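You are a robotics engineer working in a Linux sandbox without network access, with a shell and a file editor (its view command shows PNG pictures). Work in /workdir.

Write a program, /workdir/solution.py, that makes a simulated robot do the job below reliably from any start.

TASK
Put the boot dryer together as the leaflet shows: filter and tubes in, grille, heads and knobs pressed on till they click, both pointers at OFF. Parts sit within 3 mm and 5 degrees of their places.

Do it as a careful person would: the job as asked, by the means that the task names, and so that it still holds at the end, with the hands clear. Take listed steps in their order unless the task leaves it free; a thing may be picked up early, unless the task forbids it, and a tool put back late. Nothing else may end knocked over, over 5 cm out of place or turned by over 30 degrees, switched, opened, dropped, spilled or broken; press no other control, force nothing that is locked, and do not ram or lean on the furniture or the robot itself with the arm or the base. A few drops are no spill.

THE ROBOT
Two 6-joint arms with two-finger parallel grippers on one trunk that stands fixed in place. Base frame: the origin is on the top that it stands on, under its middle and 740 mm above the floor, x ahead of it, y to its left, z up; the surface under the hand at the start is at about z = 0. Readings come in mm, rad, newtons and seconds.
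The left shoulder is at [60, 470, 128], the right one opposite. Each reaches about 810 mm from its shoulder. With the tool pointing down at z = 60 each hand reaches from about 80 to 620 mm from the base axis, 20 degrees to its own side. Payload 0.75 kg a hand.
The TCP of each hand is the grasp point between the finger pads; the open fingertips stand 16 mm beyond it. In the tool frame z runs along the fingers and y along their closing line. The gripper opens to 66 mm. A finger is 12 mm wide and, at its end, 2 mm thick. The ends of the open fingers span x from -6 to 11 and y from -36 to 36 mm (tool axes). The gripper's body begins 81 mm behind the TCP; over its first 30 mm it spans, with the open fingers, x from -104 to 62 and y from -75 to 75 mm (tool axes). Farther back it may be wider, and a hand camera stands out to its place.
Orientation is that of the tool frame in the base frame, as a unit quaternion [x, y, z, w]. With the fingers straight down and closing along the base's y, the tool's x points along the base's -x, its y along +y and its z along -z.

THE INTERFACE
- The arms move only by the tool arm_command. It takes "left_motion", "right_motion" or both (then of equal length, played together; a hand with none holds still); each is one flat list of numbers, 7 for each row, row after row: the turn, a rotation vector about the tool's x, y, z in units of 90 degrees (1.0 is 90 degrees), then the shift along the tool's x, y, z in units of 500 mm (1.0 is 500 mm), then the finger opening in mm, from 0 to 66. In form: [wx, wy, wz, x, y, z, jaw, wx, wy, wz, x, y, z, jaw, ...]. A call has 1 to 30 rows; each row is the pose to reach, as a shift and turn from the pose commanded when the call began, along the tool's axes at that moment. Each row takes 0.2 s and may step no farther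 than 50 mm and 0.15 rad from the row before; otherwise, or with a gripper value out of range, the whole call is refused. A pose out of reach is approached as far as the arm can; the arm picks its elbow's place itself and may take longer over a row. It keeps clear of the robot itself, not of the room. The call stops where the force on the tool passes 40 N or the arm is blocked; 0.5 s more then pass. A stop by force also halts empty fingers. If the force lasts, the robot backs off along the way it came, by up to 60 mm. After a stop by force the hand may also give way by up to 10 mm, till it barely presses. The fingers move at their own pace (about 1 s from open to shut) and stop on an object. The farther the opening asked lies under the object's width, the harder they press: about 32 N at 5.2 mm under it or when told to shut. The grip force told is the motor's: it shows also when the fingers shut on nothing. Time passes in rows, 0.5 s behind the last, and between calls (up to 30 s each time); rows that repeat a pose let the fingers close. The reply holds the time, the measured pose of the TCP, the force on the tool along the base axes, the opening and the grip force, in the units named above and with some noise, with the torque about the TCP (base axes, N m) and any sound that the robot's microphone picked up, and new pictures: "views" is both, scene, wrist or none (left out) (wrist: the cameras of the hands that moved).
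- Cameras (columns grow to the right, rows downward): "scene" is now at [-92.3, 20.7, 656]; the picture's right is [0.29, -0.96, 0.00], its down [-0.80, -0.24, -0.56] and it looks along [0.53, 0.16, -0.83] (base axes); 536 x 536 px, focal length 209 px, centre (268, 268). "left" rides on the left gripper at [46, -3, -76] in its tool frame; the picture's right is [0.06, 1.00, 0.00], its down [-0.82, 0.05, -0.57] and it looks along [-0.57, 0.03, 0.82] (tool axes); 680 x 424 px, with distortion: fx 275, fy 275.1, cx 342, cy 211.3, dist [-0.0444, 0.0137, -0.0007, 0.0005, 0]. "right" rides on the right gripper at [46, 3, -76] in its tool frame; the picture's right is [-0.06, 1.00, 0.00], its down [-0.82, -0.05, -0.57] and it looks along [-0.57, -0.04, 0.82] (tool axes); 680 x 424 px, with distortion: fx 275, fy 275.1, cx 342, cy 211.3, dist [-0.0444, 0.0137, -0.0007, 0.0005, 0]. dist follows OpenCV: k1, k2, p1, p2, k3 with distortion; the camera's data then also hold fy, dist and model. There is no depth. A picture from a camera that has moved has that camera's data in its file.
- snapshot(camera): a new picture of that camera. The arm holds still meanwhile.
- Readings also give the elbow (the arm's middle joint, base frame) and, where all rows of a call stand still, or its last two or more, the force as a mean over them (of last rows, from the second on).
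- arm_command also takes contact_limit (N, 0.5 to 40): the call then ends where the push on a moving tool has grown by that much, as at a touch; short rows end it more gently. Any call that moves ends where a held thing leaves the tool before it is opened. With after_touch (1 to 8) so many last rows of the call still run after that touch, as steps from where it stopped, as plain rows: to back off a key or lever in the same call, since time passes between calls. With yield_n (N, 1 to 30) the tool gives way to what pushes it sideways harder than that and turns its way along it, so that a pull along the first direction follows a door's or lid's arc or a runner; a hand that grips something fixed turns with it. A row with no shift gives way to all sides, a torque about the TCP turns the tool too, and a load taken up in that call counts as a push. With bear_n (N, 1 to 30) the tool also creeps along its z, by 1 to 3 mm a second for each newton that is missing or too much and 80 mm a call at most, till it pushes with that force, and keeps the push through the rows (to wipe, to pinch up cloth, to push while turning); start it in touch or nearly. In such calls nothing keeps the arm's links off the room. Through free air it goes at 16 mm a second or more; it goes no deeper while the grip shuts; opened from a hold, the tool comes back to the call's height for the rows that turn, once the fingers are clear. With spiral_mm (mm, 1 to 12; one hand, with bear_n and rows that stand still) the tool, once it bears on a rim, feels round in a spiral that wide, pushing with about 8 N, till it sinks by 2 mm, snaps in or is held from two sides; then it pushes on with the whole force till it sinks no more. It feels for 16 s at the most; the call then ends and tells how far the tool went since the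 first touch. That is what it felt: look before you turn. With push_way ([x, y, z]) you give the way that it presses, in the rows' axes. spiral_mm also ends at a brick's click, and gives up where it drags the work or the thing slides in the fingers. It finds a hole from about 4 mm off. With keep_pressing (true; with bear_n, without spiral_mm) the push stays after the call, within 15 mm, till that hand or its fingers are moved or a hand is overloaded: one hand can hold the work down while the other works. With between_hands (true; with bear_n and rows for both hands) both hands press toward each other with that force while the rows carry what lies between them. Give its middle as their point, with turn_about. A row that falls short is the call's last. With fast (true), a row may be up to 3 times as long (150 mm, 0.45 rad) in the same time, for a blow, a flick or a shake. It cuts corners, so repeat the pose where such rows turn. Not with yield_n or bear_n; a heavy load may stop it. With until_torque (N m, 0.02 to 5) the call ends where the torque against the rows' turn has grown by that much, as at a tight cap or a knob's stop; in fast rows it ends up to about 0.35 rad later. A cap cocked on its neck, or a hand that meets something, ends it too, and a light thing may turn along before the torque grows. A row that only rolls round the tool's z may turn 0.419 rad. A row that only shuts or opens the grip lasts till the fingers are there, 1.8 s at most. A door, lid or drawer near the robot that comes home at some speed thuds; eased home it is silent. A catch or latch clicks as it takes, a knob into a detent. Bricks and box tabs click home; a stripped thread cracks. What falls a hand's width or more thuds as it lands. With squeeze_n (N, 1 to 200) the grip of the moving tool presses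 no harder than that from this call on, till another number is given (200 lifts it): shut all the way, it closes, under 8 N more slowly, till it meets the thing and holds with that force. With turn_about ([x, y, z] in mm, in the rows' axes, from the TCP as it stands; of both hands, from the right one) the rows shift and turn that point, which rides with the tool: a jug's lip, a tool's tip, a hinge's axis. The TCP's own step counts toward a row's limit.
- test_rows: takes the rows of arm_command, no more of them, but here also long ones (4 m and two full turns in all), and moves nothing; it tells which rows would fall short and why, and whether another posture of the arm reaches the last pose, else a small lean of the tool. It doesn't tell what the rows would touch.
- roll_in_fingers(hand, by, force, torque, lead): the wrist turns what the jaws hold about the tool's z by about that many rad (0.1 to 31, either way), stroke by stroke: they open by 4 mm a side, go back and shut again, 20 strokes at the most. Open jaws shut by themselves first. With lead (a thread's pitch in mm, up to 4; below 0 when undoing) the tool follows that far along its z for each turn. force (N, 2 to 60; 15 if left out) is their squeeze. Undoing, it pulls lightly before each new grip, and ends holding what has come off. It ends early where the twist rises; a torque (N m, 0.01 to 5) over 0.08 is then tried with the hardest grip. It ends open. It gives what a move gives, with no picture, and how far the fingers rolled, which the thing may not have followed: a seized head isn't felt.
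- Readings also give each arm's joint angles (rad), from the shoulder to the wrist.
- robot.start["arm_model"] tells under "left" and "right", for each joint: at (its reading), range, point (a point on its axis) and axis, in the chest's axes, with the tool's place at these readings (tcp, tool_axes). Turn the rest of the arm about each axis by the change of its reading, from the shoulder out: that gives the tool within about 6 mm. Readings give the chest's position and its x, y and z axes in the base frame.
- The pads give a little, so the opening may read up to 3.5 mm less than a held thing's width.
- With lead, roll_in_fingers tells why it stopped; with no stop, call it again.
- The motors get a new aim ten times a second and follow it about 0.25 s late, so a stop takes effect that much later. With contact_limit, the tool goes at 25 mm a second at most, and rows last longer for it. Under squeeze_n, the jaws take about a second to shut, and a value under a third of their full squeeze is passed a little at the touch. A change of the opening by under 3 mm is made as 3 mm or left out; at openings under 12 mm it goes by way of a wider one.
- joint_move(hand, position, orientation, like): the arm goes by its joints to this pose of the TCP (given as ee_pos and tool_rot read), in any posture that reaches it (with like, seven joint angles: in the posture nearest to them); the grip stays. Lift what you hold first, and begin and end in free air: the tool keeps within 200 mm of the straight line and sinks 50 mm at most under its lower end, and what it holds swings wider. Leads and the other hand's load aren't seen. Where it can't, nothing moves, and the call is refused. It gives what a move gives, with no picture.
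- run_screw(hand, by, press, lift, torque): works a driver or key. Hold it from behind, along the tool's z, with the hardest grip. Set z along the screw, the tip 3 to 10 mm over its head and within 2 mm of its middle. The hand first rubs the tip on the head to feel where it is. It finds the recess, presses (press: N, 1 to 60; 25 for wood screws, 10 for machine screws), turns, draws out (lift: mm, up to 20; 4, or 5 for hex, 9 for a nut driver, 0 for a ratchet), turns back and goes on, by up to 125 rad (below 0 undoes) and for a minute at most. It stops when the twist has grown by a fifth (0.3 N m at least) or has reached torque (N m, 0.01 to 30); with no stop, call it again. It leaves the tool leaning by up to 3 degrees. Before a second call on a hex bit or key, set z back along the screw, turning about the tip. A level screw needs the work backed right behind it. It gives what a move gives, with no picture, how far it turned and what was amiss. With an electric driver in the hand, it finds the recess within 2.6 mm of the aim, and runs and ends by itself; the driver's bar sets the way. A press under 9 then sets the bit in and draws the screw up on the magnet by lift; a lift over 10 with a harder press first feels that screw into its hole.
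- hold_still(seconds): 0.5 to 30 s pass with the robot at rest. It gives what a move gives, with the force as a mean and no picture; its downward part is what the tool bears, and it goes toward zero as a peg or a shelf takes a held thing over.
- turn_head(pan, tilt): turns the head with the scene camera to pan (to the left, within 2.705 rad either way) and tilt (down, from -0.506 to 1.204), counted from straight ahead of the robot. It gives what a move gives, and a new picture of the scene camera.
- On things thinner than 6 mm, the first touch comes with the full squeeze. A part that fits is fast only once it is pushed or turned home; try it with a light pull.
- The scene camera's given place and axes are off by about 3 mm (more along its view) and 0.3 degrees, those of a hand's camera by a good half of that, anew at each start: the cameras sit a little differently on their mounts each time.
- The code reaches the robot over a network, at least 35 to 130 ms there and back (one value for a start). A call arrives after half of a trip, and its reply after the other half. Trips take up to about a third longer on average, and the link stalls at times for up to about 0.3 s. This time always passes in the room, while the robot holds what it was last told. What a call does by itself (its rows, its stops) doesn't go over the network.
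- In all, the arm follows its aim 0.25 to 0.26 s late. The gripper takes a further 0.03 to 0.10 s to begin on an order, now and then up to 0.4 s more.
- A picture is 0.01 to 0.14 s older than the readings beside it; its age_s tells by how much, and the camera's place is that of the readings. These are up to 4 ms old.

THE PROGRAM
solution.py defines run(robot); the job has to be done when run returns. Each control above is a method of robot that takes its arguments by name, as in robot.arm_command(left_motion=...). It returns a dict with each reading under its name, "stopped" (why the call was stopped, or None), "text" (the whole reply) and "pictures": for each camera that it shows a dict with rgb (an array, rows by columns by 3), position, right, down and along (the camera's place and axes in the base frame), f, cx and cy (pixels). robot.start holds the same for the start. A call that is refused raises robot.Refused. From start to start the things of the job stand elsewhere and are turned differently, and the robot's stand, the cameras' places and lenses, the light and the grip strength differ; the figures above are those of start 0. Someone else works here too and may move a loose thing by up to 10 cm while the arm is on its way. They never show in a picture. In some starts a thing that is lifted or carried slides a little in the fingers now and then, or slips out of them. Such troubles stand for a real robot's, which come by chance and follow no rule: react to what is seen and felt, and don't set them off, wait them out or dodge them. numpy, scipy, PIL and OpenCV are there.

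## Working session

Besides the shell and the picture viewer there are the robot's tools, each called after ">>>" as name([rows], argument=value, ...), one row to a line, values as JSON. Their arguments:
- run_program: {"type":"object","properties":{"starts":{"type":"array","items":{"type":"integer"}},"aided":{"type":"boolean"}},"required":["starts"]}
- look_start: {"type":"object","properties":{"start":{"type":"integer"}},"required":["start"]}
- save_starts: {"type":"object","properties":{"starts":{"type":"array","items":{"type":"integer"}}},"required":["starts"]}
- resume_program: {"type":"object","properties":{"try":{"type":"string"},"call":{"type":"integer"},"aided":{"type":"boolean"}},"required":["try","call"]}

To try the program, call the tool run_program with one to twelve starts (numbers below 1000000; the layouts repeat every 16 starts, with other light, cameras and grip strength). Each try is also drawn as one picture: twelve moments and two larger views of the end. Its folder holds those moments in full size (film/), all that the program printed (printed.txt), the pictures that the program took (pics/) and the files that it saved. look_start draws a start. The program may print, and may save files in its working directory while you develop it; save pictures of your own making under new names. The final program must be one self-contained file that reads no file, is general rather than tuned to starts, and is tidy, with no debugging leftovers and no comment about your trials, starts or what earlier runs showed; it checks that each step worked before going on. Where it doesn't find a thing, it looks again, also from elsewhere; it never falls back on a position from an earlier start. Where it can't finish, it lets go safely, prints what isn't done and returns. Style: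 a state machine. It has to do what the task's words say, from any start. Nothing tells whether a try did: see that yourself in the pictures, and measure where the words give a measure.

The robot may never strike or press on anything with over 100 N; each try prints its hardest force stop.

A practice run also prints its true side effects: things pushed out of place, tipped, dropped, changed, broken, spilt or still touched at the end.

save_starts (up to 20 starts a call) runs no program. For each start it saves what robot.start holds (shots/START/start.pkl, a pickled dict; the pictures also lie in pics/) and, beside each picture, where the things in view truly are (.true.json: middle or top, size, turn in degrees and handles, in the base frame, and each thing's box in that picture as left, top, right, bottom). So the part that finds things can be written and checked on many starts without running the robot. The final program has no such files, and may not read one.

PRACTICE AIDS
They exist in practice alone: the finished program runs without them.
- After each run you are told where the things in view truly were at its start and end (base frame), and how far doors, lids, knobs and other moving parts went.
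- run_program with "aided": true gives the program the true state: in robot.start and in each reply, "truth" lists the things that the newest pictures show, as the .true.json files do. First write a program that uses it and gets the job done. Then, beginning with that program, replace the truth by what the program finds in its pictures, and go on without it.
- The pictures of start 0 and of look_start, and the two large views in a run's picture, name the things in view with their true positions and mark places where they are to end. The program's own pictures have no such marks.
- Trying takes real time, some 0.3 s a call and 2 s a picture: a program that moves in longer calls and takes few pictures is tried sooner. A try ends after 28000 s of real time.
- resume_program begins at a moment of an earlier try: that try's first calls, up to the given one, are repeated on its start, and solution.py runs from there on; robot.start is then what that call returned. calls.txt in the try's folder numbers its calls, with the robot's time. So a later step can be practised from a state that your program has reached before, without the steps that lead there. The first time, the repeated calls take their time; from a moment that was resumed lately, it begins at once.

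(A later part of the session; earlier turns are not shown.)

```bash
cd /workdir; cat src/h_job.py
```

```text
# ---------------------------------------------------------------- the job

class Job:
    """A state machine: each state is a method that does one stage of the work and returns the next state."""
    SETBACKS = 8
    HARDEST_PUSH = 33.0

    def __init__(self, robot):
        self.robot = robot
        self.calibration = Calibration()
        self.arms = [Arm(robot, side, self.calibration) for side in ("left", "right")]
        self.bench = Bench(robot, self.arms, self.calibration)
        self.planner = Planner(self.arms, self.bench.things)
        self.step = self.part = self.tool = self.grip = self.aside = self.turn = None
        self.setbacks = self.rounds = self.misses = self.tamps = self.unfound = 0

    def run(self):
        state = self.stow
        while state:
            try:
                state = state()
            except (Hindered, self.robot.Refused) as trouble:
                print(f"{state.__name__}: {trouble}")
                self.setbacks += 1
                if state == self.give_up:
                    break
                if isinstance(trouble, Slipped) and self.bench.held:
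                    state = self.follow_slip
                else:
                    state = self.recover if self.setbacks < self.SETBACKS else self.give_up
        undone = [step.kind.name for step in self.bench.steps if not step.part or not self.at_off(step)]
        print("Not done: " + ", ".join(undone) if undone else "The boot dryer is put together.")

    # ------------------------------------------------------------ helpers

    @property
    def load(self):
        return part_balls(self.part.kind, self.grip) if self.bench.held else None

    def go(self, arm, pose):
        load = self.load if arm is self.arm else None
        route = self.planner.route(arm, pose, arm.gap, load, without=(self.bench.held,))
        if route is None:
            raise Hindered(f"no free way for the {arm.side} arm")
        arm.travel(route)

    def park(self, keep=None):
        for arm in self.arms:
            if arm is not keep and not arm.parked:
                self.go(arm, arm.kinematics.forward(arm.rest))
        if self.bench.held:
            self.part.pose = self.arm.pose @ self.grip

    def back_off(self, arm):
        """Draws the hand back along its fingers and then up, as far as there is room."""
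        for move in (lambda pose: pose @ shift(z=-50), lambda pose: moved(pose, 50 * UP)):
            q = arm.kinematics.solve(np.array([arm.pose, move(arm.pose)]))
            room = self.planner.clearance(arm, q, arm.gap, without=(self.bench.held,))
            if arm.margin(q[1]) > -0.06 and room[1] > min(room[0] - 2, 10):
                arm.move(move(arm.pose))

    def would_see(self, arm, pose):
        """The hand camera's view, without a picture, from a pose of the tool."""
        view = copy.copy(arm.view)
        view.pose, view.covered, view.blockers = pose @ arm.mount, np.zeros_like(view.covered), self.bench.things
        view.cover_fingers(arm.mount, arm.gap)
        return view

    def viewpoint(self, arm, thing, poses, extra=0.0):
        """The one of the tool poses from which the hand camera sees the thing best, or None."""
        cost = self.planner.rate(arm, poses[:, None], arm.gap, load=self.load, without=(self.bench.held,)) + extra
        for index in np.flatnonzero(cost < np.inf):
            if self.bench.held:
                self.part.pose = poses[index] @ self.grip
            cost[index] += 600 / (len(Outline(self.would_see(arm, poses[index]), thing, thing.pose).pixels) + 10)
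        return poses[cost.argmin()] if cost.min() < np.inf else None

    def lookouts(self, arm, count=5):
        """Tool poses from which the hand camera sees most of the table between them."""
        x, y, _ = arm.kinematics.shoulder
        draws = self.planner.random.uniform((-20, 200, 305, -20, -160), (105, 620, 380, 50, 160), (1500, 5))
        poses = np.array([shift(x, y) @ spin(2, -np.sign(y) * bearing * DEG) @ shift(reach, 0, z)
                          @ spin(1, math.pi - tilt * DEG) @ spin(2, roll * DEG) for bearing, reach, z, tilt, roll in draws])
        poses = poses[self.planner.rate(arm, poses[:, None], OPEN) < 4.5][:250]
        spots = spots_round((280, 0.45 * y), 420, 30)[:, :3]
        spots = spots[(spots[:, 0] > 0) & (spots[:, 0] < 620)]
        spots[:, 2] = support(spots, self.bench.dryer) + 15
        sights = []
        for pose in poses:
            view = self.would_see(arm, pose)
            seen = view.shows(view.project(spots)) & in_sight(view, None, spots)
            sights.append(seen * np.minimum(1, 420 / np.linalg.norm(spots - view.pose[:3, 3], axis=1)))
        chosen, covered = [], np.zeros(len(spots))
        for _ in range(min(count, len(poses))):
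            chosen.append(np.maximum(sights, covered).sum(1).argmax())
            covered = np.maximum(covered, sights[chosen[-1]])
        return sorted(poses[chosen], key=lambda pose: arm.kinematics.solve(pose)[5])

    def look_in_hand(self):
        """Takes a picture and finds how the part sits between the fingers."""
        arm, part = self.arm, self.part
        if arm.gap < 2 * part.kind.radius - 8:
            raise Slipped("the fingers are empty")
        view = arm.look()
        part.pose = arm.pose @ self.grip
        at_pads = inverse(self.grip) @ shift(z=PAD)
        held, slid = [fit_thing(view, part, carried_over(doubt, at_pads))
                      for doubt in (spread(1.5, 1, 1.5, 0.015, 0.04, 0.015), spread(6, 1.5, 6, 0.03, 0.2, 0.03))]
        fit = slid if not held or (slid and slid.score > 1.08 * held.score) else held
        if fit and fit.matched > 0.45:
            part.pose = part.pose @ from_twist(fit.twist)
        if part.kind.pointer:
            self.read_pointer(view, part)
        self.grip = inverse(arm.pose) @ part.pose
        return view

    @staticmethod
    def read_pointer(view, knob):
        """Turns the knob's frame so that its y runs along the pointer."""
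        angle = pointer_angle(view, knob)
        if angle is not None:
            knob.pose, knob.aimed = knob.pose @ spin(2, angle - math.pi / 2), True
        return angle is not None

    @staticmethod
    def at_off(step):
        return not step.kind.pointer or (step.part.aimed and abs(heading(step.sits)) < 2.5 * DEG)

    @staticmethod
    def entered(step, sits):
        """Whether a part with that pose over its seat has found its way in."""
        return np.hypot(*sits[:2, 3]) < 3.5 and lean(sits) < 12 * DEG and abs(sits[2, 3]) < step.entry - 2

    def over(self, height):
        """The tool's pose that holds the part that high over its goal."""
        goal = self.bench.goal(self.step) if self.aside is None else self.aside
        return moved(goal @ self.turn, height * UP) @ inverse(self.grip)

    @property
    def deliver(self):
        return self.carry if self.aside is None else self.put_aside

    @property
    def host_slot(self):
        return "part" if self.step.below else "dryer"

    def lower(self, floor, entry, hardest):
        """Lowers the held part, pushing harder where it doesn't sink, till it clicks, reaches the floor or sticks.

        It gives the height at which the part ends. On the rim of the entry, the push stays light.
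        """
        arm, force = self.arm, 0.0
        trail = arm.trail_toward(moved(arm.pose, -10 * UP))
        arm.clicked = False
        height = arm.pose[2, 3] - self.over(0)[2, 3]
        for _ in range(40):
            limit = hardest if height < entry - 4 else 7
            if arm.clicked or height < floor + 0.8 or force > limit + 12 or (force > 3 and arm.force[2] > limit):
                break
            arm.push(self.over(max(height - (2 if force else 4), floor - 1)), trail, force)
            before, height = height, arm.pose[2, 3] - self.over(0)[2, 3]
            force = force + 3.5 if before - height < 0.8 else max(0.0, force - (before - height))
        return height

    def let_go(self):
        """Opens the fingers as wide as there is room, and draws the hand back."""
        arm, part = self.arm, self.part
        arm.relax()
        q = arm.kinematics.solve(np.array([arm.pose, arm.pose @ shift(z=-25)]))
        openings = np.linspace(OPEN, opening_for(part.kind), 3)
        part.pose, self.bench.held = arm.pose @ self.grip, None
        arm.set_jaw(max(openings, key=lambda gap: min(self.planner.clearance(arm, q, gap, without=(part,)).min(), 8)))
        arm.move(arm.pose @ shift(z=-55), step=12)
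        arm.set_jaw(OPEN)

    # ------------------------------------------------------------ states

    def stow(self):
        """Draws both arms up and aside, out of the head camera's view."""
        for arm in self.arms:
            arm.travel([np.r_[arm.q[0], arm.rest[1:]], arm.rest])
        return self.survey

    def survey(self):
        """Finds the dryer, the leaflet and the parts with the head camera."""
        bench = self.bench
        self.park()
        bench.follow_dryer()
        for pan, tilt in ((0.3, 0.9), (-0.3, 0.9), (0.0, 1.1), (None, None)):
            view = bench.scene()
            if bench.find_fixtures(view):
                break
            if pan is None:
                raise Hindered("the dryer or its leaflet isn't to be seen")
            self.robot.turn_head(pan=pan, tilt=tilt)
        bench.review(view)
        if not self.arms[0].calibrated:
            bench.search([view], bench.SURE)
        return self.deliver if bench.held else self.calibrate

    def calibrate(self):
        """Learns an arm's errors from three looks at the dryer."""
        arm = next((arm for arm in self.arms if not arm.calibrated), None)
        if not arm:
            return self.search if len(self.bench.missing) > self.unfound else self.choose
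        dryer, sightings = self.bench.dryer, 0
        away = dryer.pose[:3, 3] - arm.kinematics.shoulder
        above = shift(*dryer.pose[:2, 3]) @ spin(2, math.atan2(away[1], away[0]))
        self.planner.floor = 165.0 * bool(self.bench.missing)
        for swing, tilt in ((0, 15), (-35, 10), (35, 10)):
            turned = spin(2, swing * DEG) @ spin(1, math.pi - tilt * DEG)
            poses = [above @ shift(*offset) @ turned for offset in grid((-50, -100, -150, -200), (-40, 0, 40), (200, 240))]
            pose = self.viewpoint(arm, dryer, np.array(poses))
            if pose is not None:
                self.go(arm, pose)
                sightings += self.bench.observe(arm, arm.look(), "dryer")
        self.park()
        self.planner.floor = 0.0
        if not sightings or not self.bench.dryer_stayed(self.bench.scene()):
            self.calibration.forget(arm)
            raise Hindered(f"the {arm.side} hand's camera doesn't find the dryer in its place")
        arm.calibrated = True
        return self.calibrate

    def search(self):
        """Looks over the table with all cameras for the parts that are missing."""
        bench, views = self.bench, [self.bench.scene()]
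        self.planner.floor = 280.0
        for arm in self.arms:
            for pose in self.lookouts(arm):
                self.go(arm, pose)
                view = arm.look()
                bench.observe(arm, view, "dryer")
                views.append(bench.mask_robot(view, arm))
            self.park()
        self.planner.floor = 0.0
        for least in (bench.SURE, bench.LIKELY):
            bench.search(views, least)
        self.unfound = len(bench.missing)
        return self.choose

    def choose(self):
        """Picks the next step, a part for it and a grasp."""
        bench, planner = self.bench, self.planner
        pending = [step for step in bench.steps if not step.part or not self.at_off(step)]
        if not pending:
            return None
        self.rounds += 1
        if self.rounds > 4 * self.SETBACKS:
            return self.give_up
        self.aside, self.tamps, planner.whim = None, 0, 0.7 * max(self.setbacks - 1, 0)
        if pending[0].part:
            pairs = [(pending[0].part, pending[0])]
        else:
            pairs = [(part, step) for step in pending if step.kind is pending[0].kind
                     for part in bench.loose if part.kind is step.kind]
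        if not pairs:
            self.unfound = 0
            raise Hindered(f"no {pending[0].kind.name} is to be seen")
        for part, _ in pairs:
            if part.kind.marks and lean(part.pose) > 40 * DEG and not part.inspected:
                self.part = part
                return self.inspect
        plans = [(planner.grasp(part, self.next_pose(step)), part, step) for part, step in pairs]
        grasp, self.part, self.step = min(plans, key=lambda plan: plan[0].cost if plan[0] else np.inf)
        if not grasp:
            grasp, self.aside, self.part, self.step = self.make_way(pairs)
        self.arm, self.tool = grasp.arm, grasp.tool
        return self.approach

    def next_pose(self, step):
        """Where the step's part goes next: to its seat or, if it is a knob that sits there, some way toward OFF."""
        if step.part:
            return step.part.pose @ spin(2, -np.clip(heading(step.sits), -48 * DEG, 48 * DEG))
        return self.bench.goal(step)

    def make_way(self, pairs):
        """A grasp that puts a part aside: one of the wanted parts, to be gripped anew, or else a neighbour of one."""
        loose = self.bench.loose
        for part, step in pairs:
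            plan = part in loose and self.planner.relay(part, self.bench.goal(step))
            if plan:
                return *plan, part, step
        for part, step in pairs:
            distances = {other: thing_distance(apply(other.pose, other.kind.height / 2 * UP), part) for other in loose}
            near = [other for other in sorted(loose, key=distances.get) if other is not part and distances[other] < 170]
            for others in [[other] for other in near] + [near]:
                if self.planner.blocked_by(part, self.next_pose(step), others):
                    for other in others:
                        plan = self.planner.relay(other)
                        if plan:
                            return *plan, other, step
        raise Hindered(f"the {pairs[0][0].kind.name} can't be gripped")

    def inspect(self):
        """Looks at an end of a part that has fallen over, to tell its top from its foot."""
        part = self.part
        part.inspected, middle = True, (part.pose @ part.kind.middle)[:3, 3]
        poses = np.array([shift(*middle) @ spin(2, bearing * DEG) @ shift(x, 0, z) @ spin(1, math.pi - tilt * DEG)
                          for bearing, tilt, x, z in grid(range(0, 360, 20), (15, 30, 45), (0, 35), (55, 90, 130))])
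        for arm in sorted(self.arms, key=lambda arm: np.linalg.norm(arm.kinematics.shoulder - middle)):
            end_on = np.abs(unit((poses @ arm.mount)[:, :3, 3] - middle) @ part.pose[:3, 2])
            pose = self.viewpoint(arm, part, poses[end_on > 0.5], 4 * (1 - end_on[end_on > 0.5]))
            if pose is not None:
                self.look_at_part(arm, pose, margin=0)
                break
        return self.choose

    def look_at_part(self, arm, pose, margin):
        """Brings a hand to the pose and finds how the part lies: its place, its ends and its pointer."""
        part, bench = self.part, self.bench
        self.park(keep=arm)
        self.calibration.watch("part", part, doubt_about(part, 4, 0.06))
        self.go(arm, pose)
        view = arm.look()
        if not bench.observe(arm, view, "part"):
            bench.lose(part)
            raise Hindered(f"the {part.kind.name} isn't where it was")
        if right_way_round(view, part) < -margin:
            part.pose, part.aimed = part.pose @ part.kind.flip, False
            self.calibration.watch("part", part, doubt_about(part, 2, 0.03))
        if part.kind.pointer and lean(part.pose) < 40 * DEG:
            self.read_pointer(view, part)

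    def approach(self):
        """Brings the hand before the part and checks that it is there and how it is turned."""
        arm, part, bench = self.arm, self.part, self.bench
        expected, aimed, dryer = part.pose, part.aimed, bench.dryer.pose[:3, 3]
        self.look_at_part(arm, part.pose @ self.tool @ shift(z=-Planner.STANDOFF), margin=15)
        if part is self.step.part:
            self.step.sits = spin(2, heading(inverse(bench.goal(self.step)) @ part.pose))
        bench.find_fixtures(bench.scene())
        if np.linalg.norm(bench.dryer.pose[:3, 3] - dryer) > 10:
            raise Hindered("the dryer has been moved")
        for step in bench.steps:
            if step.kind is part.kind and part in bench.loose and not step.part and bench.host(step):
                if self.entered(step, inverse(bench.goal(step)) @ part.pose):
                    self.step, arm.clicked = step, False
                    return self.verify
        if part.aimed > aimed or np.linalg.norm(to_twist(inverse(expected) @ part.pose)[3:]) > 12 * DEG:
            return self.choose
        return self.take

    def take(self):
        """Closes in on the part and grips it."""
        arm, part = self.arm, self.part
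        arm.move(part.pose @ self.tool @ shift(z=-34))
        if not self.bench.observe(arm, arm.look(), "part"):
            raise Hindered(f"the {part.kind.name} isn't where it was")
        pose = part.pose @ self.tool
        arm.settle(pose @ shift(z=-27), PAD * UP, 1.5, tries=2)
        arm.move(pose @ shift(z=-10), step=10)
        arm.settle(pose, PAD * UP, 1.2, tries=3)
        arm.set_jaw(0)
        if abs(arm.gap - (2 * part.kind.radius - 1.5)) > 4:
            raise Hindered(f"the fingers haven't closed on the {part.kind.name}")
        grip = inverse(arm.pose) @ part.pose
        self.grip = from_twist([0, 0, 0, *np.cross(grip[:3, 2], unit(grip[:3, 2] * (1, 0, 1)))]) @ grip
        self.grip[1, 3] = 0
        self.bench.held, arm.clicked = part, part is self.step.part
        return self.twist if arm.clicked else self.lift

    def lift(self):
        self.arm.move(moved(self.arm.pose, 45 * UP))
        self.look_in_hand()
        return self.deliver

    def carry(self):
        """Takes the part to its host and checks that the host is there."""
        arm, step, bench = self.arm, self.step, self.bench
        self.misses = 0
        self.turn = self.planner.arrival(arm, self.part, bench.goal(step), inverse(self.grip))
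        if self.turn is None:
            return self.put_aside
        self.calibration.loosen("dryer", spread(1, 1, 0.01, 1e-4, 1e-4, 0.004))
        if step.below:
            self.calibration.watch("part", step.below.part, spread(2, 2, 1.5, 0.02, 0.02, 0.001))
        entry = self.over(step.entry)
        offsets = grid((-30, 0, 30), (-50, 0, 50), (22, 55))
        facing = spin(2, math.atan2(entry[1, 1], entry[0, 1]) + math.pi / 2)
        poses = np.array([moved(entry, offset) for offset in apply(facing, offsets)])
        pose = self.viewpoint(arm, bench.host(step), poses, np.linalg.norm(offsets, axis=1) / 40)
        self.go(arm, self.over(step.entry + 22) if pose is None else pose)
        view = self.look_in_hand()
        seen = bench.observe(arm, view, self.host_slot)
        if seen is False:
            self.calibration.loosen(self.host_slot, spread(5, 5, 0.1, 0.001, 0.001, 0.02))
            seen = bench.observe(arm, view, self.host_slot)
        if not (bench.dryer_stayed(bench.scene()) if seen is None else seen):
            raise Hindered(f"the {bench.host(step).kind.name} isn't where it was")
        return self.align

    def align(self):
        """Sets the part right over its entry."""
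        arm, entry = self.arm, self.step.entry
        arm.move(self.over(entry + 20))
        arm.move(self.over(entry + 11))
        self.bench.observe(arm, self.look_in_hand(), self.host_slot)
        arm.move(self.over(entry + 6))
        arm.settle(self.over(entry + 3), self.grip[:3, 3], 0.8)
        return self.press

    def press(self):
        """Lowers the part into its seat, and presses it till it clicks if it is of that kind."""
        arm, step, kind = self.arm, self.step, self.part.kind
        fingertips = apply(inverse(self.grip), [(x, 0, 16) for x in (-6, 11)])[:, 2].min()
        floor = max(-3.5, step.entry + 1 - fingertips) if kind.proud else -3.5
        height = self.lower(floor, step.entry, self.HARDEST_PUSH if kind.clicks else 8)
        if not arm.clicked and (kind.clicks or height > max(floor, 0) + 1.8):
            arm.relax()
            self.bench.observe(arm, self.look_in_hand(), self.host_slot)
            sits = inverse(self.bench.goal(step)) @ self.part.pose
            self.misses += 1
            if kind.bore and 1.5 < sits[2, 3] < 12 and self.misses < 5:
                return self.press
            if sits[2, 3] > (step.entry - 2 if kind.proud else 6) or lean(sits) > 4 * DEG or np.hypot(*sits[:2, 3]) > 3:
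                if self.misses > 3:
                    raise Hindered(f"the {kind.name} doesn't go in")
                return self.align
        self.let_go()
        return self.verify

    def twist(self):
        """Turns a knob that sits on its shaft toward OFF."""
        arm, knob = self.arm, self.part
        self.look_in_hand()
        goal = self.next_pose(self.step)
        turn = self.planner.arrival(arm, knob, goal, inverse(self.grip))
        goal = goal if turn is None else goal @ turn
        axis, pose = shift(*knob.pose[:3, 3]), arm.pose
        for _ in range(3):
            angle = heading(inverse(knob.pose) @ goal)
            if abs(angle) < 0.8 * DEG:
                break
            count = math.ceil(abs(angle) / (5 * DEG))
            for _ in range(count):
                pose = axis @ spin(2, angle / count) @ inverse(axis) @ pose
                arm.push(pose, -arm.SAG, 0.0)
            self.look_in_hand()
        self.let_go()
        return self.verify

    def verify(self):
        """Looks whether the part sits in its place."""
        arm, step, part, bench = self.arm, self.step, self.part, self.bench
        view = arm.look()
        bench.observe(arm, view, "dryer")
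        part.pose = bench.goal(step) @ spin(2, heading(inverse(bench.goal(step)) @ part.pose))
        self.calibration.watch("part", part, spread(1.5, 1.5, 3, 0.05, 0.05, 0.001))
        seen = bench.observe(arm, view, "part")
        if part.kind.pointer:
            self.read_pointer(view, part)
        sits = inverse(bench.goal(step)) @ part.pose
        entered = seen and self.entered(step, sits)
        down = entered and lean(sits) < 4 * DEG and sits[2, 3] < (2.5 if part.kind.bore else 1 + 0.5 * self.tamps)
        seated = arm.clicked or (down and (self.tamps > 1 or not part.kind.clicks))
        if entered and not seated and self.tamps < 3:
            return self.tamp
        if not seated:
            step.part = None
            if not seen:
                bench.lose(part)
            raise Hindered(f"the {part.kind.name} doesn't sit in its place")
        if part is not step.part:
            self.setbacks = self.rounds = 0
        step.part, step.sits = part, spin(2, heading(sits))
        return self.survey

    def tamp(self):
        """Pushes a part that stands proud of its seat home, with the fingertips on its top."""
        arm, part = self.arm, self.part
        goal, rotation = self.bench.goal(self.step), arm.pose[:3, :3]
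        corner = min((rotation @ (x, 0, 16) for x in (-6, 11)), key=lambda corner: corner[2])
        high_side = -part.pose[:3, 2] * (1, 1, 0) / max(lean(part.pose), 6 * DEG) * (0 if part.kind.bore else 10)
        spot = apply(goal, part.kind.height * UP) + high_side
        self.turn, self.grip = np.eye(4), inverse(make_pose(rotation, spot - corner)) @ goal
        proud = part.pose[2, 3] - goal[2, 3] + part.kind.radius * lean(part.pose)
        self.tamps += 1
        arm.set_jaw(2 * part.kind.bore)
        arm.move(self.over(proud + 15))
        arm.settle(self.over(proud + 4), self.grip[:3, 3], 1.5, tries=2)
        self.lower(-3.5, np.inf, self.HARDEST_PUSH if part.kind.clicks or self.tamps > 1 else 16)
        arm.relax()
        arm.move(moved(arm.pose, 12 * UP) @ shift(z=-25))
        arm.set_jaw(OPEN)
        return self.verify

    def put_aside(self):
        """Sets the held part down at a free spot of the table."""
        arm, part = self.arm, self.part
        for rest in ([] if self.aside is None else [self.aside]) + self.planner.rests(part):
            self.aside, self.turn = rest, self.planner.arrival(arm, part, rest, inverse(self.grip))
            if self.turn is not None:
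                break
        else:
            raise Hindered(f"there is no place for the {part.kind.name}")
        self.go(arm, self.over(45))
        self.look_in_hand()
        arm.move(self.over(20))
        arm.move(self.over(8))
        self.lower(-3.5, np.inf, 5)
        self.let_go()
        part.pose = self.aside @ self.turn if lean(self.aside) < 1 else self.aside
        part.aimed &= lean(self.aside) < 1
        return self.survey

    def follow_slip(self):
        """Looks at the seat if the part has left the fingers right over it; else the part counts as missing."""
        arm, part, bench = self.arm, self.part, self.bench
        bench.held, goal = None, bench.goal(self.step)
        hovered = inverse(goal) @ arm.pose @ self.grip
        if self.aside is None and np.hypot(*hovered[:2, 3]) < 12 and lean(hovered) < 15 * DEG:
            self.turn = spin(2, heading(hovered))
            part.pose = goal @ self.turn
            arm.set_jaw(OPEN)
            arm.move(arm.pose @ shift(z=-30))
            self.go(arm, self.over(0) @ shift(z=-Planner.STANDOFF))
            return self.verify
        bench.lose(part)
        return self.recover

    def recover(self):
        """Frees the hands after a setback, so that the table can be looked over afresh."""
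        self.planner.floor = 0.0
        for arm in self.arms:
            if not arm.parked:
                arm.relax()
                if arm is self.arm and self.bench.held and arm.clicked:
                    self.let_go()
                    return self.verify
                if arm is self.arm and self.bench.held:
                    arm.move(moved(arm.pose, 40 * UP))
                else:
                    arm.set_jaw(OPEN)
                    self.back_off(arm)
        return self.survey

    def give_up(self):
        """Puts down what is held and takes the hands away."""
        if self.bench.held:
            self.put_aside()
        self.park()


def run(robot):
    Job(robot).run()
```

```bash
cd /workdir; cat src/a_geometry.py src/b_shapes.py src/e_arm.py
```

```text
"""Puts the boot dryer together in the leaflet's order, guided by the head camera and the two hand cameras.

Lengths are in mm and angles in rad. A pose is a 4x4 matrix; a twist is a shift followed by a rotation vector.
"""
import copy
import itertools
import math
import re
from dataclasses import dataclass

import cv2
import numpy as np
from scipy.spatial.transform import Rotation

DEG = math.pi / 180
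UP = np.array([0.0, 0.0, 1.0])


# ---------------------------------------------------------------- poses

def make_pose(rotation=None, position=None):
    pose = np.eye(4)
    if rotation is not None:
        pose[:3, :3] = rotation
    if position is not None:
        pose[:3, 3] = position
    return pose


def shift(x=0.0, y=0.0, z=0.0):
    return make_pose(position=(x, y, z))


def spin(axis, angle):
    """Poses that turn about the axis 0, 1 or 2; the angle may be an array."""
    angle = np.asarray(angle, float)
    pose = np.broadcast_to(np.eye(4), angle.shape + (4, 4)).copy()
    i, j = (axis + 1) % 3, (axis + 2) % 3
    pose[..., i, i] = pose[..., j, j] = np.cos(angle)
    pose[..., j, i] = np.sin(angle)
    pose[..., i, j] = -np.sin(angle)
    return pose


inverse = np.linalg.inv


def from_twist(twist):
    return make_pose(cv2.Rodrigues(np.array(twist[3:], float))[0], twist[:3])


def to_twist(pose):
    return np.r_[pose[:3, 3], Rotation.from_matrix(pose[:3, :3]).as_rotvec()]


def apply(pose, points):
    return np.asarray(points) @ pose[:3, :3].T + pose[:3, 3]


def moved(pose, offset):
    result = pose.copy()
    result[..., :3, 3] += offset
    return result


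def blend(start, end, share):
    return start @ from_twist(to_twist(inverse(start) @ end) * share)


def unit(vectors):
    return vectors / np.maximum(np.linalg.norm(vectors, axis=-1, keepdims=True), 1e-9)


def wrap(angle):
    return (angle + math.pi) % (2 * math.pi) - math.pi


def heading(pose):
    return math.atan2(pose[1, 0], pose[0, 0])


def lean(pose):
    return math.acos(min(1.0, max(-1.0, pose[2, 2])))


def grid(*axes):
    return np.stack(np.meshgrid(*axes, indexing="ij"), -1).reshape(-1, len(axes)).astype(float)


def spread(*sigmas):
    return np.diag(np.square(sigmas))


def carried_over(covariance, frame):
    """The covariance of a twist, given in a frame, as it reads in the frame's parent."""
    adjoint = np.kron(np.eye(2), frame[:3, :3])
    adjoint[:3, 3:] = np.cross(frame[:3, 3], frame[:3, :3].T).T
    return adjoint @ covariance @ adjoint.T


# ---------------------------------------------------------------- arm kinematics

class Kinematics:
    """One six-joint arm. Every method also takes stacks of joint vectors or poses."""

    LOW = np.array([-2.9, -1.65, 0.48, -2.3, 0.3, -2.85])
    HIGH = np.array([2.9, 1.13, 2.8, 2.3, 2.1, 2.85])

    def __init__(self, model, chest):
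        points = np.array(model["point"]) + chest
        self.shoulder = points[1]
        self.sense = float(np.sign(model["axis"][0][2]))
        upper = points[3] - points[1]
        self.upper = np.linalg.norm(upper)
        self.fore = np.linalg.norm(points[5] - points[3])
        self.hand = np.linalg.norm(np.array(model["tcp"]) + chest - points[5])
        waist = self.sense * model["at"][0]
        self.crank = math.atan2(upper @ (math.cos(waist), math.sin(waist), 0), upper[2]) - model["at"][1]

    def frames(self, q):
        """The frames at the elbow, the wrist and the tool."""
        q = np.asarray(q)
        elbow = (shift(*self.shoulder) @ spin(2, self.sense * q[..., 0]) @ spin(1, q[..., 1] + self.crank)
                 @ shift(z=self.upper) @ spin(1, q[..., 2] - self.crank))
        wrist = elbow @ shift(z=self.fore) @ spin(2, self.sense * q[..., 3]) @ spin(1, q[..., 4])
        return elbow, wrist, wrist @ shift(z=self.hand) @ spin(2, self.sense * q[..., 5])

    def forward(self, q):
        return self.frames(q)[2]

    def solve(self, pose):
        """The joint angles for a tool pose; out of reach, the elbow comes out straight."""
        reach = pose[..., :3, 3] - self.hand * pose[..., :3, 2] - self.shoulder
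        cosine = ((reach ** 2).sum(-1) - self.upper ** 2 - self.fore ** 2) / (2 * self.upper * self.fore)
        bend = np.arccos(np.clip(cosine, -1, 1))
        waist = np.arctan2(reach[..., 1], reach[..., 0])
        pitch = (np.arctan2(np.hypot(reach[..., 0], reach[..., 1]), reach[..., 2])
                 - np.arctan2(self.fore * np.sin(bend), self.upper + self.fore * np.cos(bend)))
        rest = spin(1, -pitch - bend) @ spin(2, -waist) @ pose
        return np.stack([self.sense * waist, pitch - self.crank, bend + self.crank,
                         self.sense * np.arctan2(rest[..., 1, 2], rest[..., 0, 2]),
                         np.arccos(np.clip(rest[..., 2, 2], -1, 1)),
                         self.sense * np.arctan2(rest[..., 2, 1], -rest[..., 2, 0])], -1)

    def margin(self, q):
        return np.minimum(q - self.LOW, self.HIGH - q).min(-1)

    def gravity(self, q):
        """The relative load of the arm's weight on the shoulder, the elbow and the first two wrist joints."""
        elbow, wrist, tool = self.frames(q)
        hand = np.cross(tool[:3, 2], -UP)
        at_elbow = np.cross(wrist[:3, 3] - elbow[:3, 3], -UP) @ elbow[:3, 1] / self.fore
        at_shoulder = np.hypot(*(wrist[:2, 3] - self.shoulder[:2])) / 400
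        return np.array([at_shoulder, at_elbow, self.sense * hand @ elbow[:3, 2], hand @ wrist[:3, 1]])


# ---------------------------------------------------------------- the things of the job

@dataclass(frozen=True)
class Kind:
    """A round part. Its profile lists the corners (radius, z) of its outer wall from the bottom up.

    The marks are further circles (radius, z) that tell its ends apart. The grips are heights for the fingertips.
    A part that sinks deeper than they can follow is let go proud of its seat. Steepest is the most, in degrees,
    that the hand may lean to put it in.
    """
    name: str
    colour: str
    profile: tuple
    grips: tuple
    marks: tuple = ()
    bore: float = 0.0
    steepest: float = 90.0
    clicks: bool = False
    pointer: bool = False
    proud: float = 0.0

    @property
    def radius(self):
        return max(radius for radius, _ in self.profile)

    @property
    def height(self):
        return self.profile[-1][1]

    @property
    def solids(self):
        """The upright cylinders (x, y, radius, bottom, top) that fill the part."""
        return [(0.0, 0.0, min(below, above), bottom, top)
                for (below, bottom), (above, top) in zip(self.profile, self.profile[1:]) if top > bottom]

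    @property
    def middle(self):
        return shift(z=self.height / 2)

    @property
    def flip(self):
        """The turn that sets the part on its head."""
        return shift(z=self.height) @ spin(0, math.pi)

    def edges(self, eye):
        pieces = [circle(0, 0, radius, z) for radius, z in self.profile]
        pieces += [flanks(*solid, eye) for solid in self.solids]
        if self.bore:
            pieces.append(circle(0, 0, self.bore, self.height))
        return np.vstack(pieces)


class Marked:
    """A kind of part with its marks among its edges."""

    def __init__(self, kind):
        self.kind, self.solids = kind, kind.solids

    def edges(self, eye):
        return np.vstack([self.kind.edges(eye)] + [circle(0, 0, *mark) for mark in self.kind.marks])


def circle(x, y, radius, z, count=64):
    """Edge samples of a level circle. A row holds a point, its tangent and the way to the brighter side, if known."""
    angle = np.linspace(0, 2 * math.pi, count, endpoint=False)
    out = np.c_[np.cos(angle), np.sin(angle), np.zeros(count)]
    return np.c_[out * radius + (x, y, z), np.cross(UP, out), np.zeros((count, 3))]


def flanks(x, y, radius, bottom, top, eye, dark=False):
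    """Edge samples of the two lines that outline an upright cylinder from the eye."""
    bearing = math.atan2(eye[1] - y, eye[0] - x)
    opening = math.acos(min(1.0, radius / max(math.hypot(eye[0] - x, eye[1] - y), 1e-6)))
    heights = np.arange(bottom + 2, top - 1, 2.0 if top - bottom < 60 else 3.0) if opening > 0.5 else []
    rows = []
    for angle in (bearing - opening, bearing + opening):
        c, s = math.cos(angle), math.sin(angle)
        rows += [(x + radius * c, y + radius * s, z, 0, 0, 1, c * dark, s * dark, 0) for z in heights]
    return np.reshape(rows, (-1, 9))


KNOB = ((16, 0), (16, 19.3), (14.8, 20.5))
FILTER = Kind("air filter", "blue", ((19.6, 0), (21, 1.5), (21, 20.5), (19.6, 22)), (10,), steepest=45, proud=5)
GRILLE = Kind("filter grille", "black", ((29, 0), (29, 27)), (7,),
              ((26.6, 0), (22.2, 27), (18.2, 27), (15.3, 27)), steepest=45, clicks=True)
HEAT_KNOB = Kind("heat knob", "red", KNOB, (5,), ((4.8, 0),), steepest=45, clicks=True, pointer=True)
TIMER_KNOB = Kind("timer knob", "white", KNOB, (5,), ((4.8, 0),), steepest=45, clicks=True, pointer=True)
GLOVE_TUBE = Kind("glove tube", "white",
                  ((12.8, 0), (12.8, 20.5), (15.5, 20.5), (15.5, 94.4), (11.5, 94.4), (11.5, 108.5), (10.3, 110)),
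                  (50, 68), bore=9)
BOOT_TUBE = Kind("boot tube", "white",
                 ((17.3, 0), (17.3, 20.5), (20, 20.5), (20, 149.2), (16, 149.2), (16, 163.5), (14.8, 165)),
                 (100, 122), bore=13.6)
GLOVE_HEAD = Kind("glove head", "teal", ((21, 0), (21, 46)), (14,), ((13.2, 0),), clicks=True)
BOOT_HEAD = Kind("boot head", "orange", ((27, 0), (27, 50)), (16,), ((17.7, 0),), clicks=True)


class Housing:
    """The dryer's base. Its x runs to the right and its y to the back, where the pointers' OFF lies."""
    name = "dryer base"
    LOW, HIGH = np.array([-160.0, -90.0, 0.0]), np.array([160.0, 86.0, 66.0])
    DECK = 66.0
    COLLARS = ((-60, 43, 22.5, 18.5, 88), (60, 43, 22.5, 18.5, 88), (-124, 3, 18, 14, 88), (124, 3, 18, 14, 88),
               (0, -38, 25, 22.5, 78))
    SHAFTS = [(-68, -48, 3, 66, 81), (68, -48, 3, 66, 81)]
    solids = [(x, y, outer, 66.0, top) for x, y, outer, _, top in COLLARS]

    def hides(self, points, eye):
        """Which of the points lie in the box or behind it."""
        with np.errstate(divide="ignore", invalid="ignore"):
            ends = np.sort([(self.LOW - points) / (eye - points), (self.HIGH - points) / (eye - points)], 0)
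        return np.maximum(ends[0].max(-1), 0.02) <= np.minimum(ends[1].min(-1), 1)

    def edges(self, eye):
        pieces = []
        for x, y, outer, inner, top in self.COLLARS:
            rim, foot, mouth = circle(x, y, outer, top, 48), circle(x, y, outer, self.DECK, 48), \
                circle(x, y, inner, top, 48)
            out = np.cross(rim[:, 3:6], UP)
            rim[:, 6:], foot[:, 6:], mouth[:, 6:] = UP, -UP, out
            near = (unit(eye - rim[:, :3]) * out).sum(1) > 0.12
            dark_inside = ((unit(eye - mouth[:, :3]) * out).sum(1) < -0.12) | (top > 80)
            pieces += [rim[near], foot[near], mouth[dark_inside], flanks(x, y, outer, self.DECK, top, eye, dark=True)]
        return np.vstack(pieces)


class Leaflet:
    """The leaflet's stand: a sheet that leans back along y from its lower edge, with props behind it."""
    name = "leaflet"
    HALF_WIDTH, DEPTH, HEIGHT, SLANT = 210.0, 193.0, 265.0, 30 * DEG
    solids = []

    def sheet(self, across, up):
        """Points of the sheet, by their distances from its middle line and from its lower edge."""
        return np.array([(x, way * math.sin(self.SLANT), way * math.cos(self.SLANT)) for x in across for way in up])

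    def distance(self, points):
        half = np.array([self.HALF_WIDTH, self.DEPTH / 2, self.HEIGHT / 2])
        before = points[..., 2] * math.sin(self.SLANT) - points[..., 1] * math.cos(self.SLANT)
        return np.maximum(before, box_distance(np.abs(points - half * (0, 1, 1)) - half))


HOUSING, LEAFLET = Housing(), Leaflet()


@dataclass(eq=False)
class Thing:
    kind: object
    pose: np.ndarray
    aimed: bool = False
    inspected: bool = False


# ---------------------------------------------------------------- where the hands truly are

class Calibration:
    """A Kalman filter over the errors of both arms and the poses of the dryer and of the part being watched.

    An arm's errors are its joint offsets, its sag, a shift of its base, its camera's mount, and a rest that
    fades as the hand travels.
    """
    REST = np.array([0.6] * 3 + [0.25 * DEG] * 3)
    ARM = np.r_[0.012, 0.012, 0.02, 0.05, 0.05, 0.05, 0.005, 0.012, 0.012, 0.012, 5, 5, 3, 1.2, 1.2, 1.5,
                0.004, 0.004, 0.004, REST]
    SLOTS = {"left": slice(0, 25), "right": slice(25, 50), "dryer": slice(50, 56), "part": slice(56, 62)}

    def __init__(self):
        self.state = np.zeros(62)
        self.covariance = spread(*self.ARM, *self.ARM, *np.ones(12))
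        self.watched = {}

    def true_pose(self, arm, q, errors=None):
        errors = self.state[self.SLOTS[arm.side]] if errors is None else errors
        tool = arm.kinematics.forward(q + self.joint_errors(arm, q, errors))
        return moved(tool, errors[10:13]) @ from_twist(errors[13:19] + errors[19:])

    @staticmethod
    def joint_errors(arm, q, errors):
        return errors[:6] + np.r_[0, errors[6:10] * arm.kinematics.gravity(q), 0]

    def readings_for(self, arm, pose):
        errors = self.state[self.SLOTS[arm.side]]
        true = q = arm.kinematics.solve(moved(pose @ inverse(from_twist(errors[13:19] + errors[19:])), -errors[10:13]))
        for _ in range(2):
            q = true - self.joint_errors(arm, q, errors)
        return q

    def travelled(self, arm, distance):
        rest = np.arange(62)[self.SLOTS[arm.side]][19:]
        kept = math.exp(-distance / 300)
        self.state[rest] *= kept
        self.covariance[rest] *= kept
        self.covariance[:, rest] *= kept
        self.covariance[rest, rest] += (1 - kept ** 2) * self.REST ** 2

    def forget(self, arm):
        self.reset(arm.side, spread(*self.ARM))

    def watch(self, slot, thing, covariance):
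        """Starts afresh on a thing whose pose is known that well."""
        self.watched[slot] = thing
        self.reset(slot, covariance)

    def reset(self, slot, covariance):
        span = self.SLOTS[slot]
        self.state[span] = 0
        self.covariance[span] = 0
        self.covariance[:, span] = 0
        self.covariance[span, span] = covariance

    def loosen(self, slot, covariance):
        self.covariance[self.SLOTS[slot], self.SLOTS[slot]] += covariance

    def expectation(self, arm, slot):
        """How the errors show as a twist of the watched thing, seen from the hand, and how large that may be."""
        span, pose = self.SLOTS[arm.side], self.watched[slot].pose
        errors = self.state[span]
        back = inverse(pose) @ self.true_pose(arm, arm.q)
        jacobian = np.zeros((6, 62))
        jacobian[:, self.SLOTS[slot]] = np.eye(6)
        jacobian[:, span] = np.array([to_twist(back @ inverse(self.true_pose(arm, arm.q, errors + nudge)) @ pose)
                                      for nudge in np.eye(25) * 1e-4]).T / 1e-4
        return jacobian, jacobian @ self.covariance @ jacobian.T

    def update(self, jacobian, expected, fit):
        gain = self.covariance @ jacobian.T @ inverse(expected)
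        self.state += gain @ fit.twist
        self.covariance -= gain @ (expected - fit.covariance) @ gain.T
        self.covariance = (self.covariance + self.covariance.T) / 2
        for slot, thing in self.watched.items():
            thing.pose = thing.pose @ from_twist(self.state[self.SLOTS[slot]])
            self.state[self.SLOTS[slot]] = 0


# ---------------------------------------------------------------- moving an arm

OPEN = 66.0
PAD = 8.0


class Hindered(Exception):
    """The work can't go on as planned."""


class Slipped(Hindered):
    """The held part has left the fingers."""


class Arm:
    """One arm. Its soft joints trail the command by their sag and by their friction, which both are allowed for."""
    SAG = np.array([0, 0.008, 0, 0, 0.004, 0])
    FRICTION = np.array([0.0025, 0.008, 0.005, 0.001, 0.002, 0.002])
    STIFFNESS = np.array([270, 270, 270, 90, 90, 90]) * 1000.0

    def __init__(self, robot, side, calibration):
        self.robot, self.side, self.calibration = robot, side, calibration
        start = robot.start
        self.kinematics = Kinematics(start["arm_model"][side], np.round(start["chest position"]))
        self.q = None
        self.read(start)
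        self.command = self.reading.copy()
        self.drag = np.zeros(6)
        self.jaw = min(self.gap, OPEN)
        self.clicked = self.calibrated = False
        self.rest = self.kinematics.solve(shift(300, self.kinematics.shoulder[1] * 1.1, 350) @ spin(1, math.pi))
        self.view = View(start["pictures"][side])
        self.mount = inverse(self.reading) @ self.view.pose

    def read(self, reply):
        side, before = self.side, self.q
        self.reading = make_pose(Rotation.from_quat(reply[side + "_tool_rot"]).as_matrix(), reply[side + "_ee_pos"])
        self.q = self.kinematics.solve(self.reading)
        self.gap = reply[side + "_finger_gap"]
        self.force = np.array(reply[side + "_contact_force"])
        if before is not None:
            self.calibration.travelled(self, 1 + np.abs(self.q - before) @ (300, 300, 300, 100, 100, 50))

    @property
    def pose(self):
        return self.calibration.true_pose(self, self.q)

    @property
    def parked(self):
        return np.abs(self.q - self.rest).max() < 0.2

    def margin(self, q):
        """How far true joint angles are from the limits that the plans keep to."""
        return self.kinematics.margin(q - self.calibration.state[Calibration.SLOTS[self.side]][:6])

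    def play(self, poses):
        """Commands the poses, one for each row, in the readings' own frame."""
        for first in range(0, len(poses), 30):
            batch, rows = poses[first:first + 30], []
            trail = self.kinematics.solve(self.command) - self.q - self.drag
            for pose in batch:
                twist = to_twist(inverse(self.command) @ pose)
                rows += [*(twist[3:] / (math.pi / 2)), *(twist[:3] / 500), self.jaw]
            reply = self.robot.arm_command(**{self.side + "_motion": [float(value) for value in rows]})
            self.read(reply)
            for sound in re.findall(r"\b(snap|pop)\b", "".join(re.findall("heard:.*", reply["text"]))):
                self.clicked = sound == "snap"
            for change in np.diff(self.kinematics.solve(np.array([self.command, *batch])), axis=0):
                self.drag = np.clip(self.drag + change, -self.FRICTION, self.FRICTION)
            self.command = batch[-1]
            if "now the measured one" in reply["text"]:
                self.command = self.reading.copy()
            elif "out of reach" in reply["text"]:
                self.command = self.kinematics.forward(self.q + trail + self.drag)
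            if reply["stopped"] and "left the tool" in reply["stopped"]:
                raise Slipped("the part slipped out of the fingers")
            if reply["stopped"]:
                raise Hindered(f"the {self.side} arm was stopped: {reply['stopped']}")

    def check_arrival(self, command):
        if np.linalg.norm((self.kinematics.forward(self.q - self.SAG + self.drag) - command)[:3, 3]) > 22:
            raise Hindered(f"the {self.side} arm is held up")

    def glide(self, goal, step=20.0, rest=1):
        """Takes the command along a straight line."""
        twist = to_twist(inverse(self.command) @ goal)
        count = max(1, math.ceil(max(np.linalg.norm(twist[:3]) / step, np.linalg.norm(twist[3:]) / 0.1)))
        self.play([self.command @ from_twist(twist * (row + 1) / count) for row in range(count)] + [goal] * rest)

    def travel(self, route):
        """Runs through joint readings on straight lines in joint space, easing in and out at each."""
        poses, start = [], self.kinematics.solve(self.command)
        for goal in route:
            goal, count = goal - self.SAG + self.FRICTION * np.sign(goal - start), 1
            while True:
                share = np.linspace(0, 1, count + 1)
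                share -= 0.6 * np.sin(2 * math.pi * share) / (2 * math.pi)
                leg = self.kinematics.forward(start + share[:, None] * (goal - start))
                steps = inverse(leg[:-1]) @ leg[1:]
                if (np.linalg.norm(steps[:, :3, 3], axis=1).max() < 32 and np.abs(goal - start).max() / count < 0.12
                        and Rotation.from_matrix(steps[:, :3, :3]).magnitude().max() < 0.13):
                    break
                count += 1
            poses += [*leg[1:], leg[-1]]
            start = goal
        self.play(poses)
        self.check_arrival(poses[-1])

    def trail_toward(self, pose):
        """How far the joints will trail their command on the way to a true pose."""
        way = self.calibration.readings_for(self, pose) - self.q
        turnover = (self.FRICTION * np.sign(way) - self.drag) * np.minimum(np.abs(way) / 0.005, 1)
        return self.kinematics.solve(self.command) - self.q + turnover

    def move(self, pose, step=20.0):
        """Moves a short way through free air to a true pose."""
        goal = self.calibration.readings_for(self, pose)
        if lean(inverse(self.pose) @ pose) > 0.5 or np.abs(goal - self.q).max() > 1.2 or self.kinematics.margin(goal) < -0.25:
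            raise Hindered(f"the {self.side} hand can't get there in a straight line")
        command = self.kinematics.forward(goal + self.trail_toward(pose))
        self.glide(command, step)
        self.check_arrival(command)

    def settle(self, pose, point, across, tries=5):
        """Moves to a true pose and corrects till a point of the tool's frame is that near its place, sideways."""
        for _ in range(tries):
            self.move(pose)
            miss = apply(self.pose, point) - apply(pose, point)
            if np.hypot(*miss[:2]) < across and abs(miss[2]) < 1.5:
                break

    def push(self, pose, trail, force):
        """Aims at a true pose with the trail of free air, and leans on the joints so that the pads press straight down."""
        goal = self.calibration.readings_for(self, pose)
        heights = (self.kinematics.forward(goal + 1e-4 * np.eye(7, 6, -1)) @ (0, 0, PAD, 1))[:, 2]
        torque = -force * (heights[1:] - heights[0]) / 1e-4
        self.glide(self.kinematics.forward(goal + trail + torque / self.STIFFNESS), step=6)

    def relax(self):
        """Takes the command back to where the arm is, so that it presses on nothing."""
        self.glide(self.kinematics.forward(self.q - self.SAG), step=8)
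        self.drag[:] = 0

    def set_jaw(self, opening):
        self.jaw = opening
        self.play([self.command])

    def look(self):
        self.view = view = View(self.robot.snapshot(camera=self.side)["pictures"][self.side])
        self.reading = view.pose @ inverse(self.mount)
        self.q = self.kinematics.solve(self.reading)
        view.pose = self.pose @ self.mount
        view.cover_fingers(self.mount, self.gap)
        return view
```

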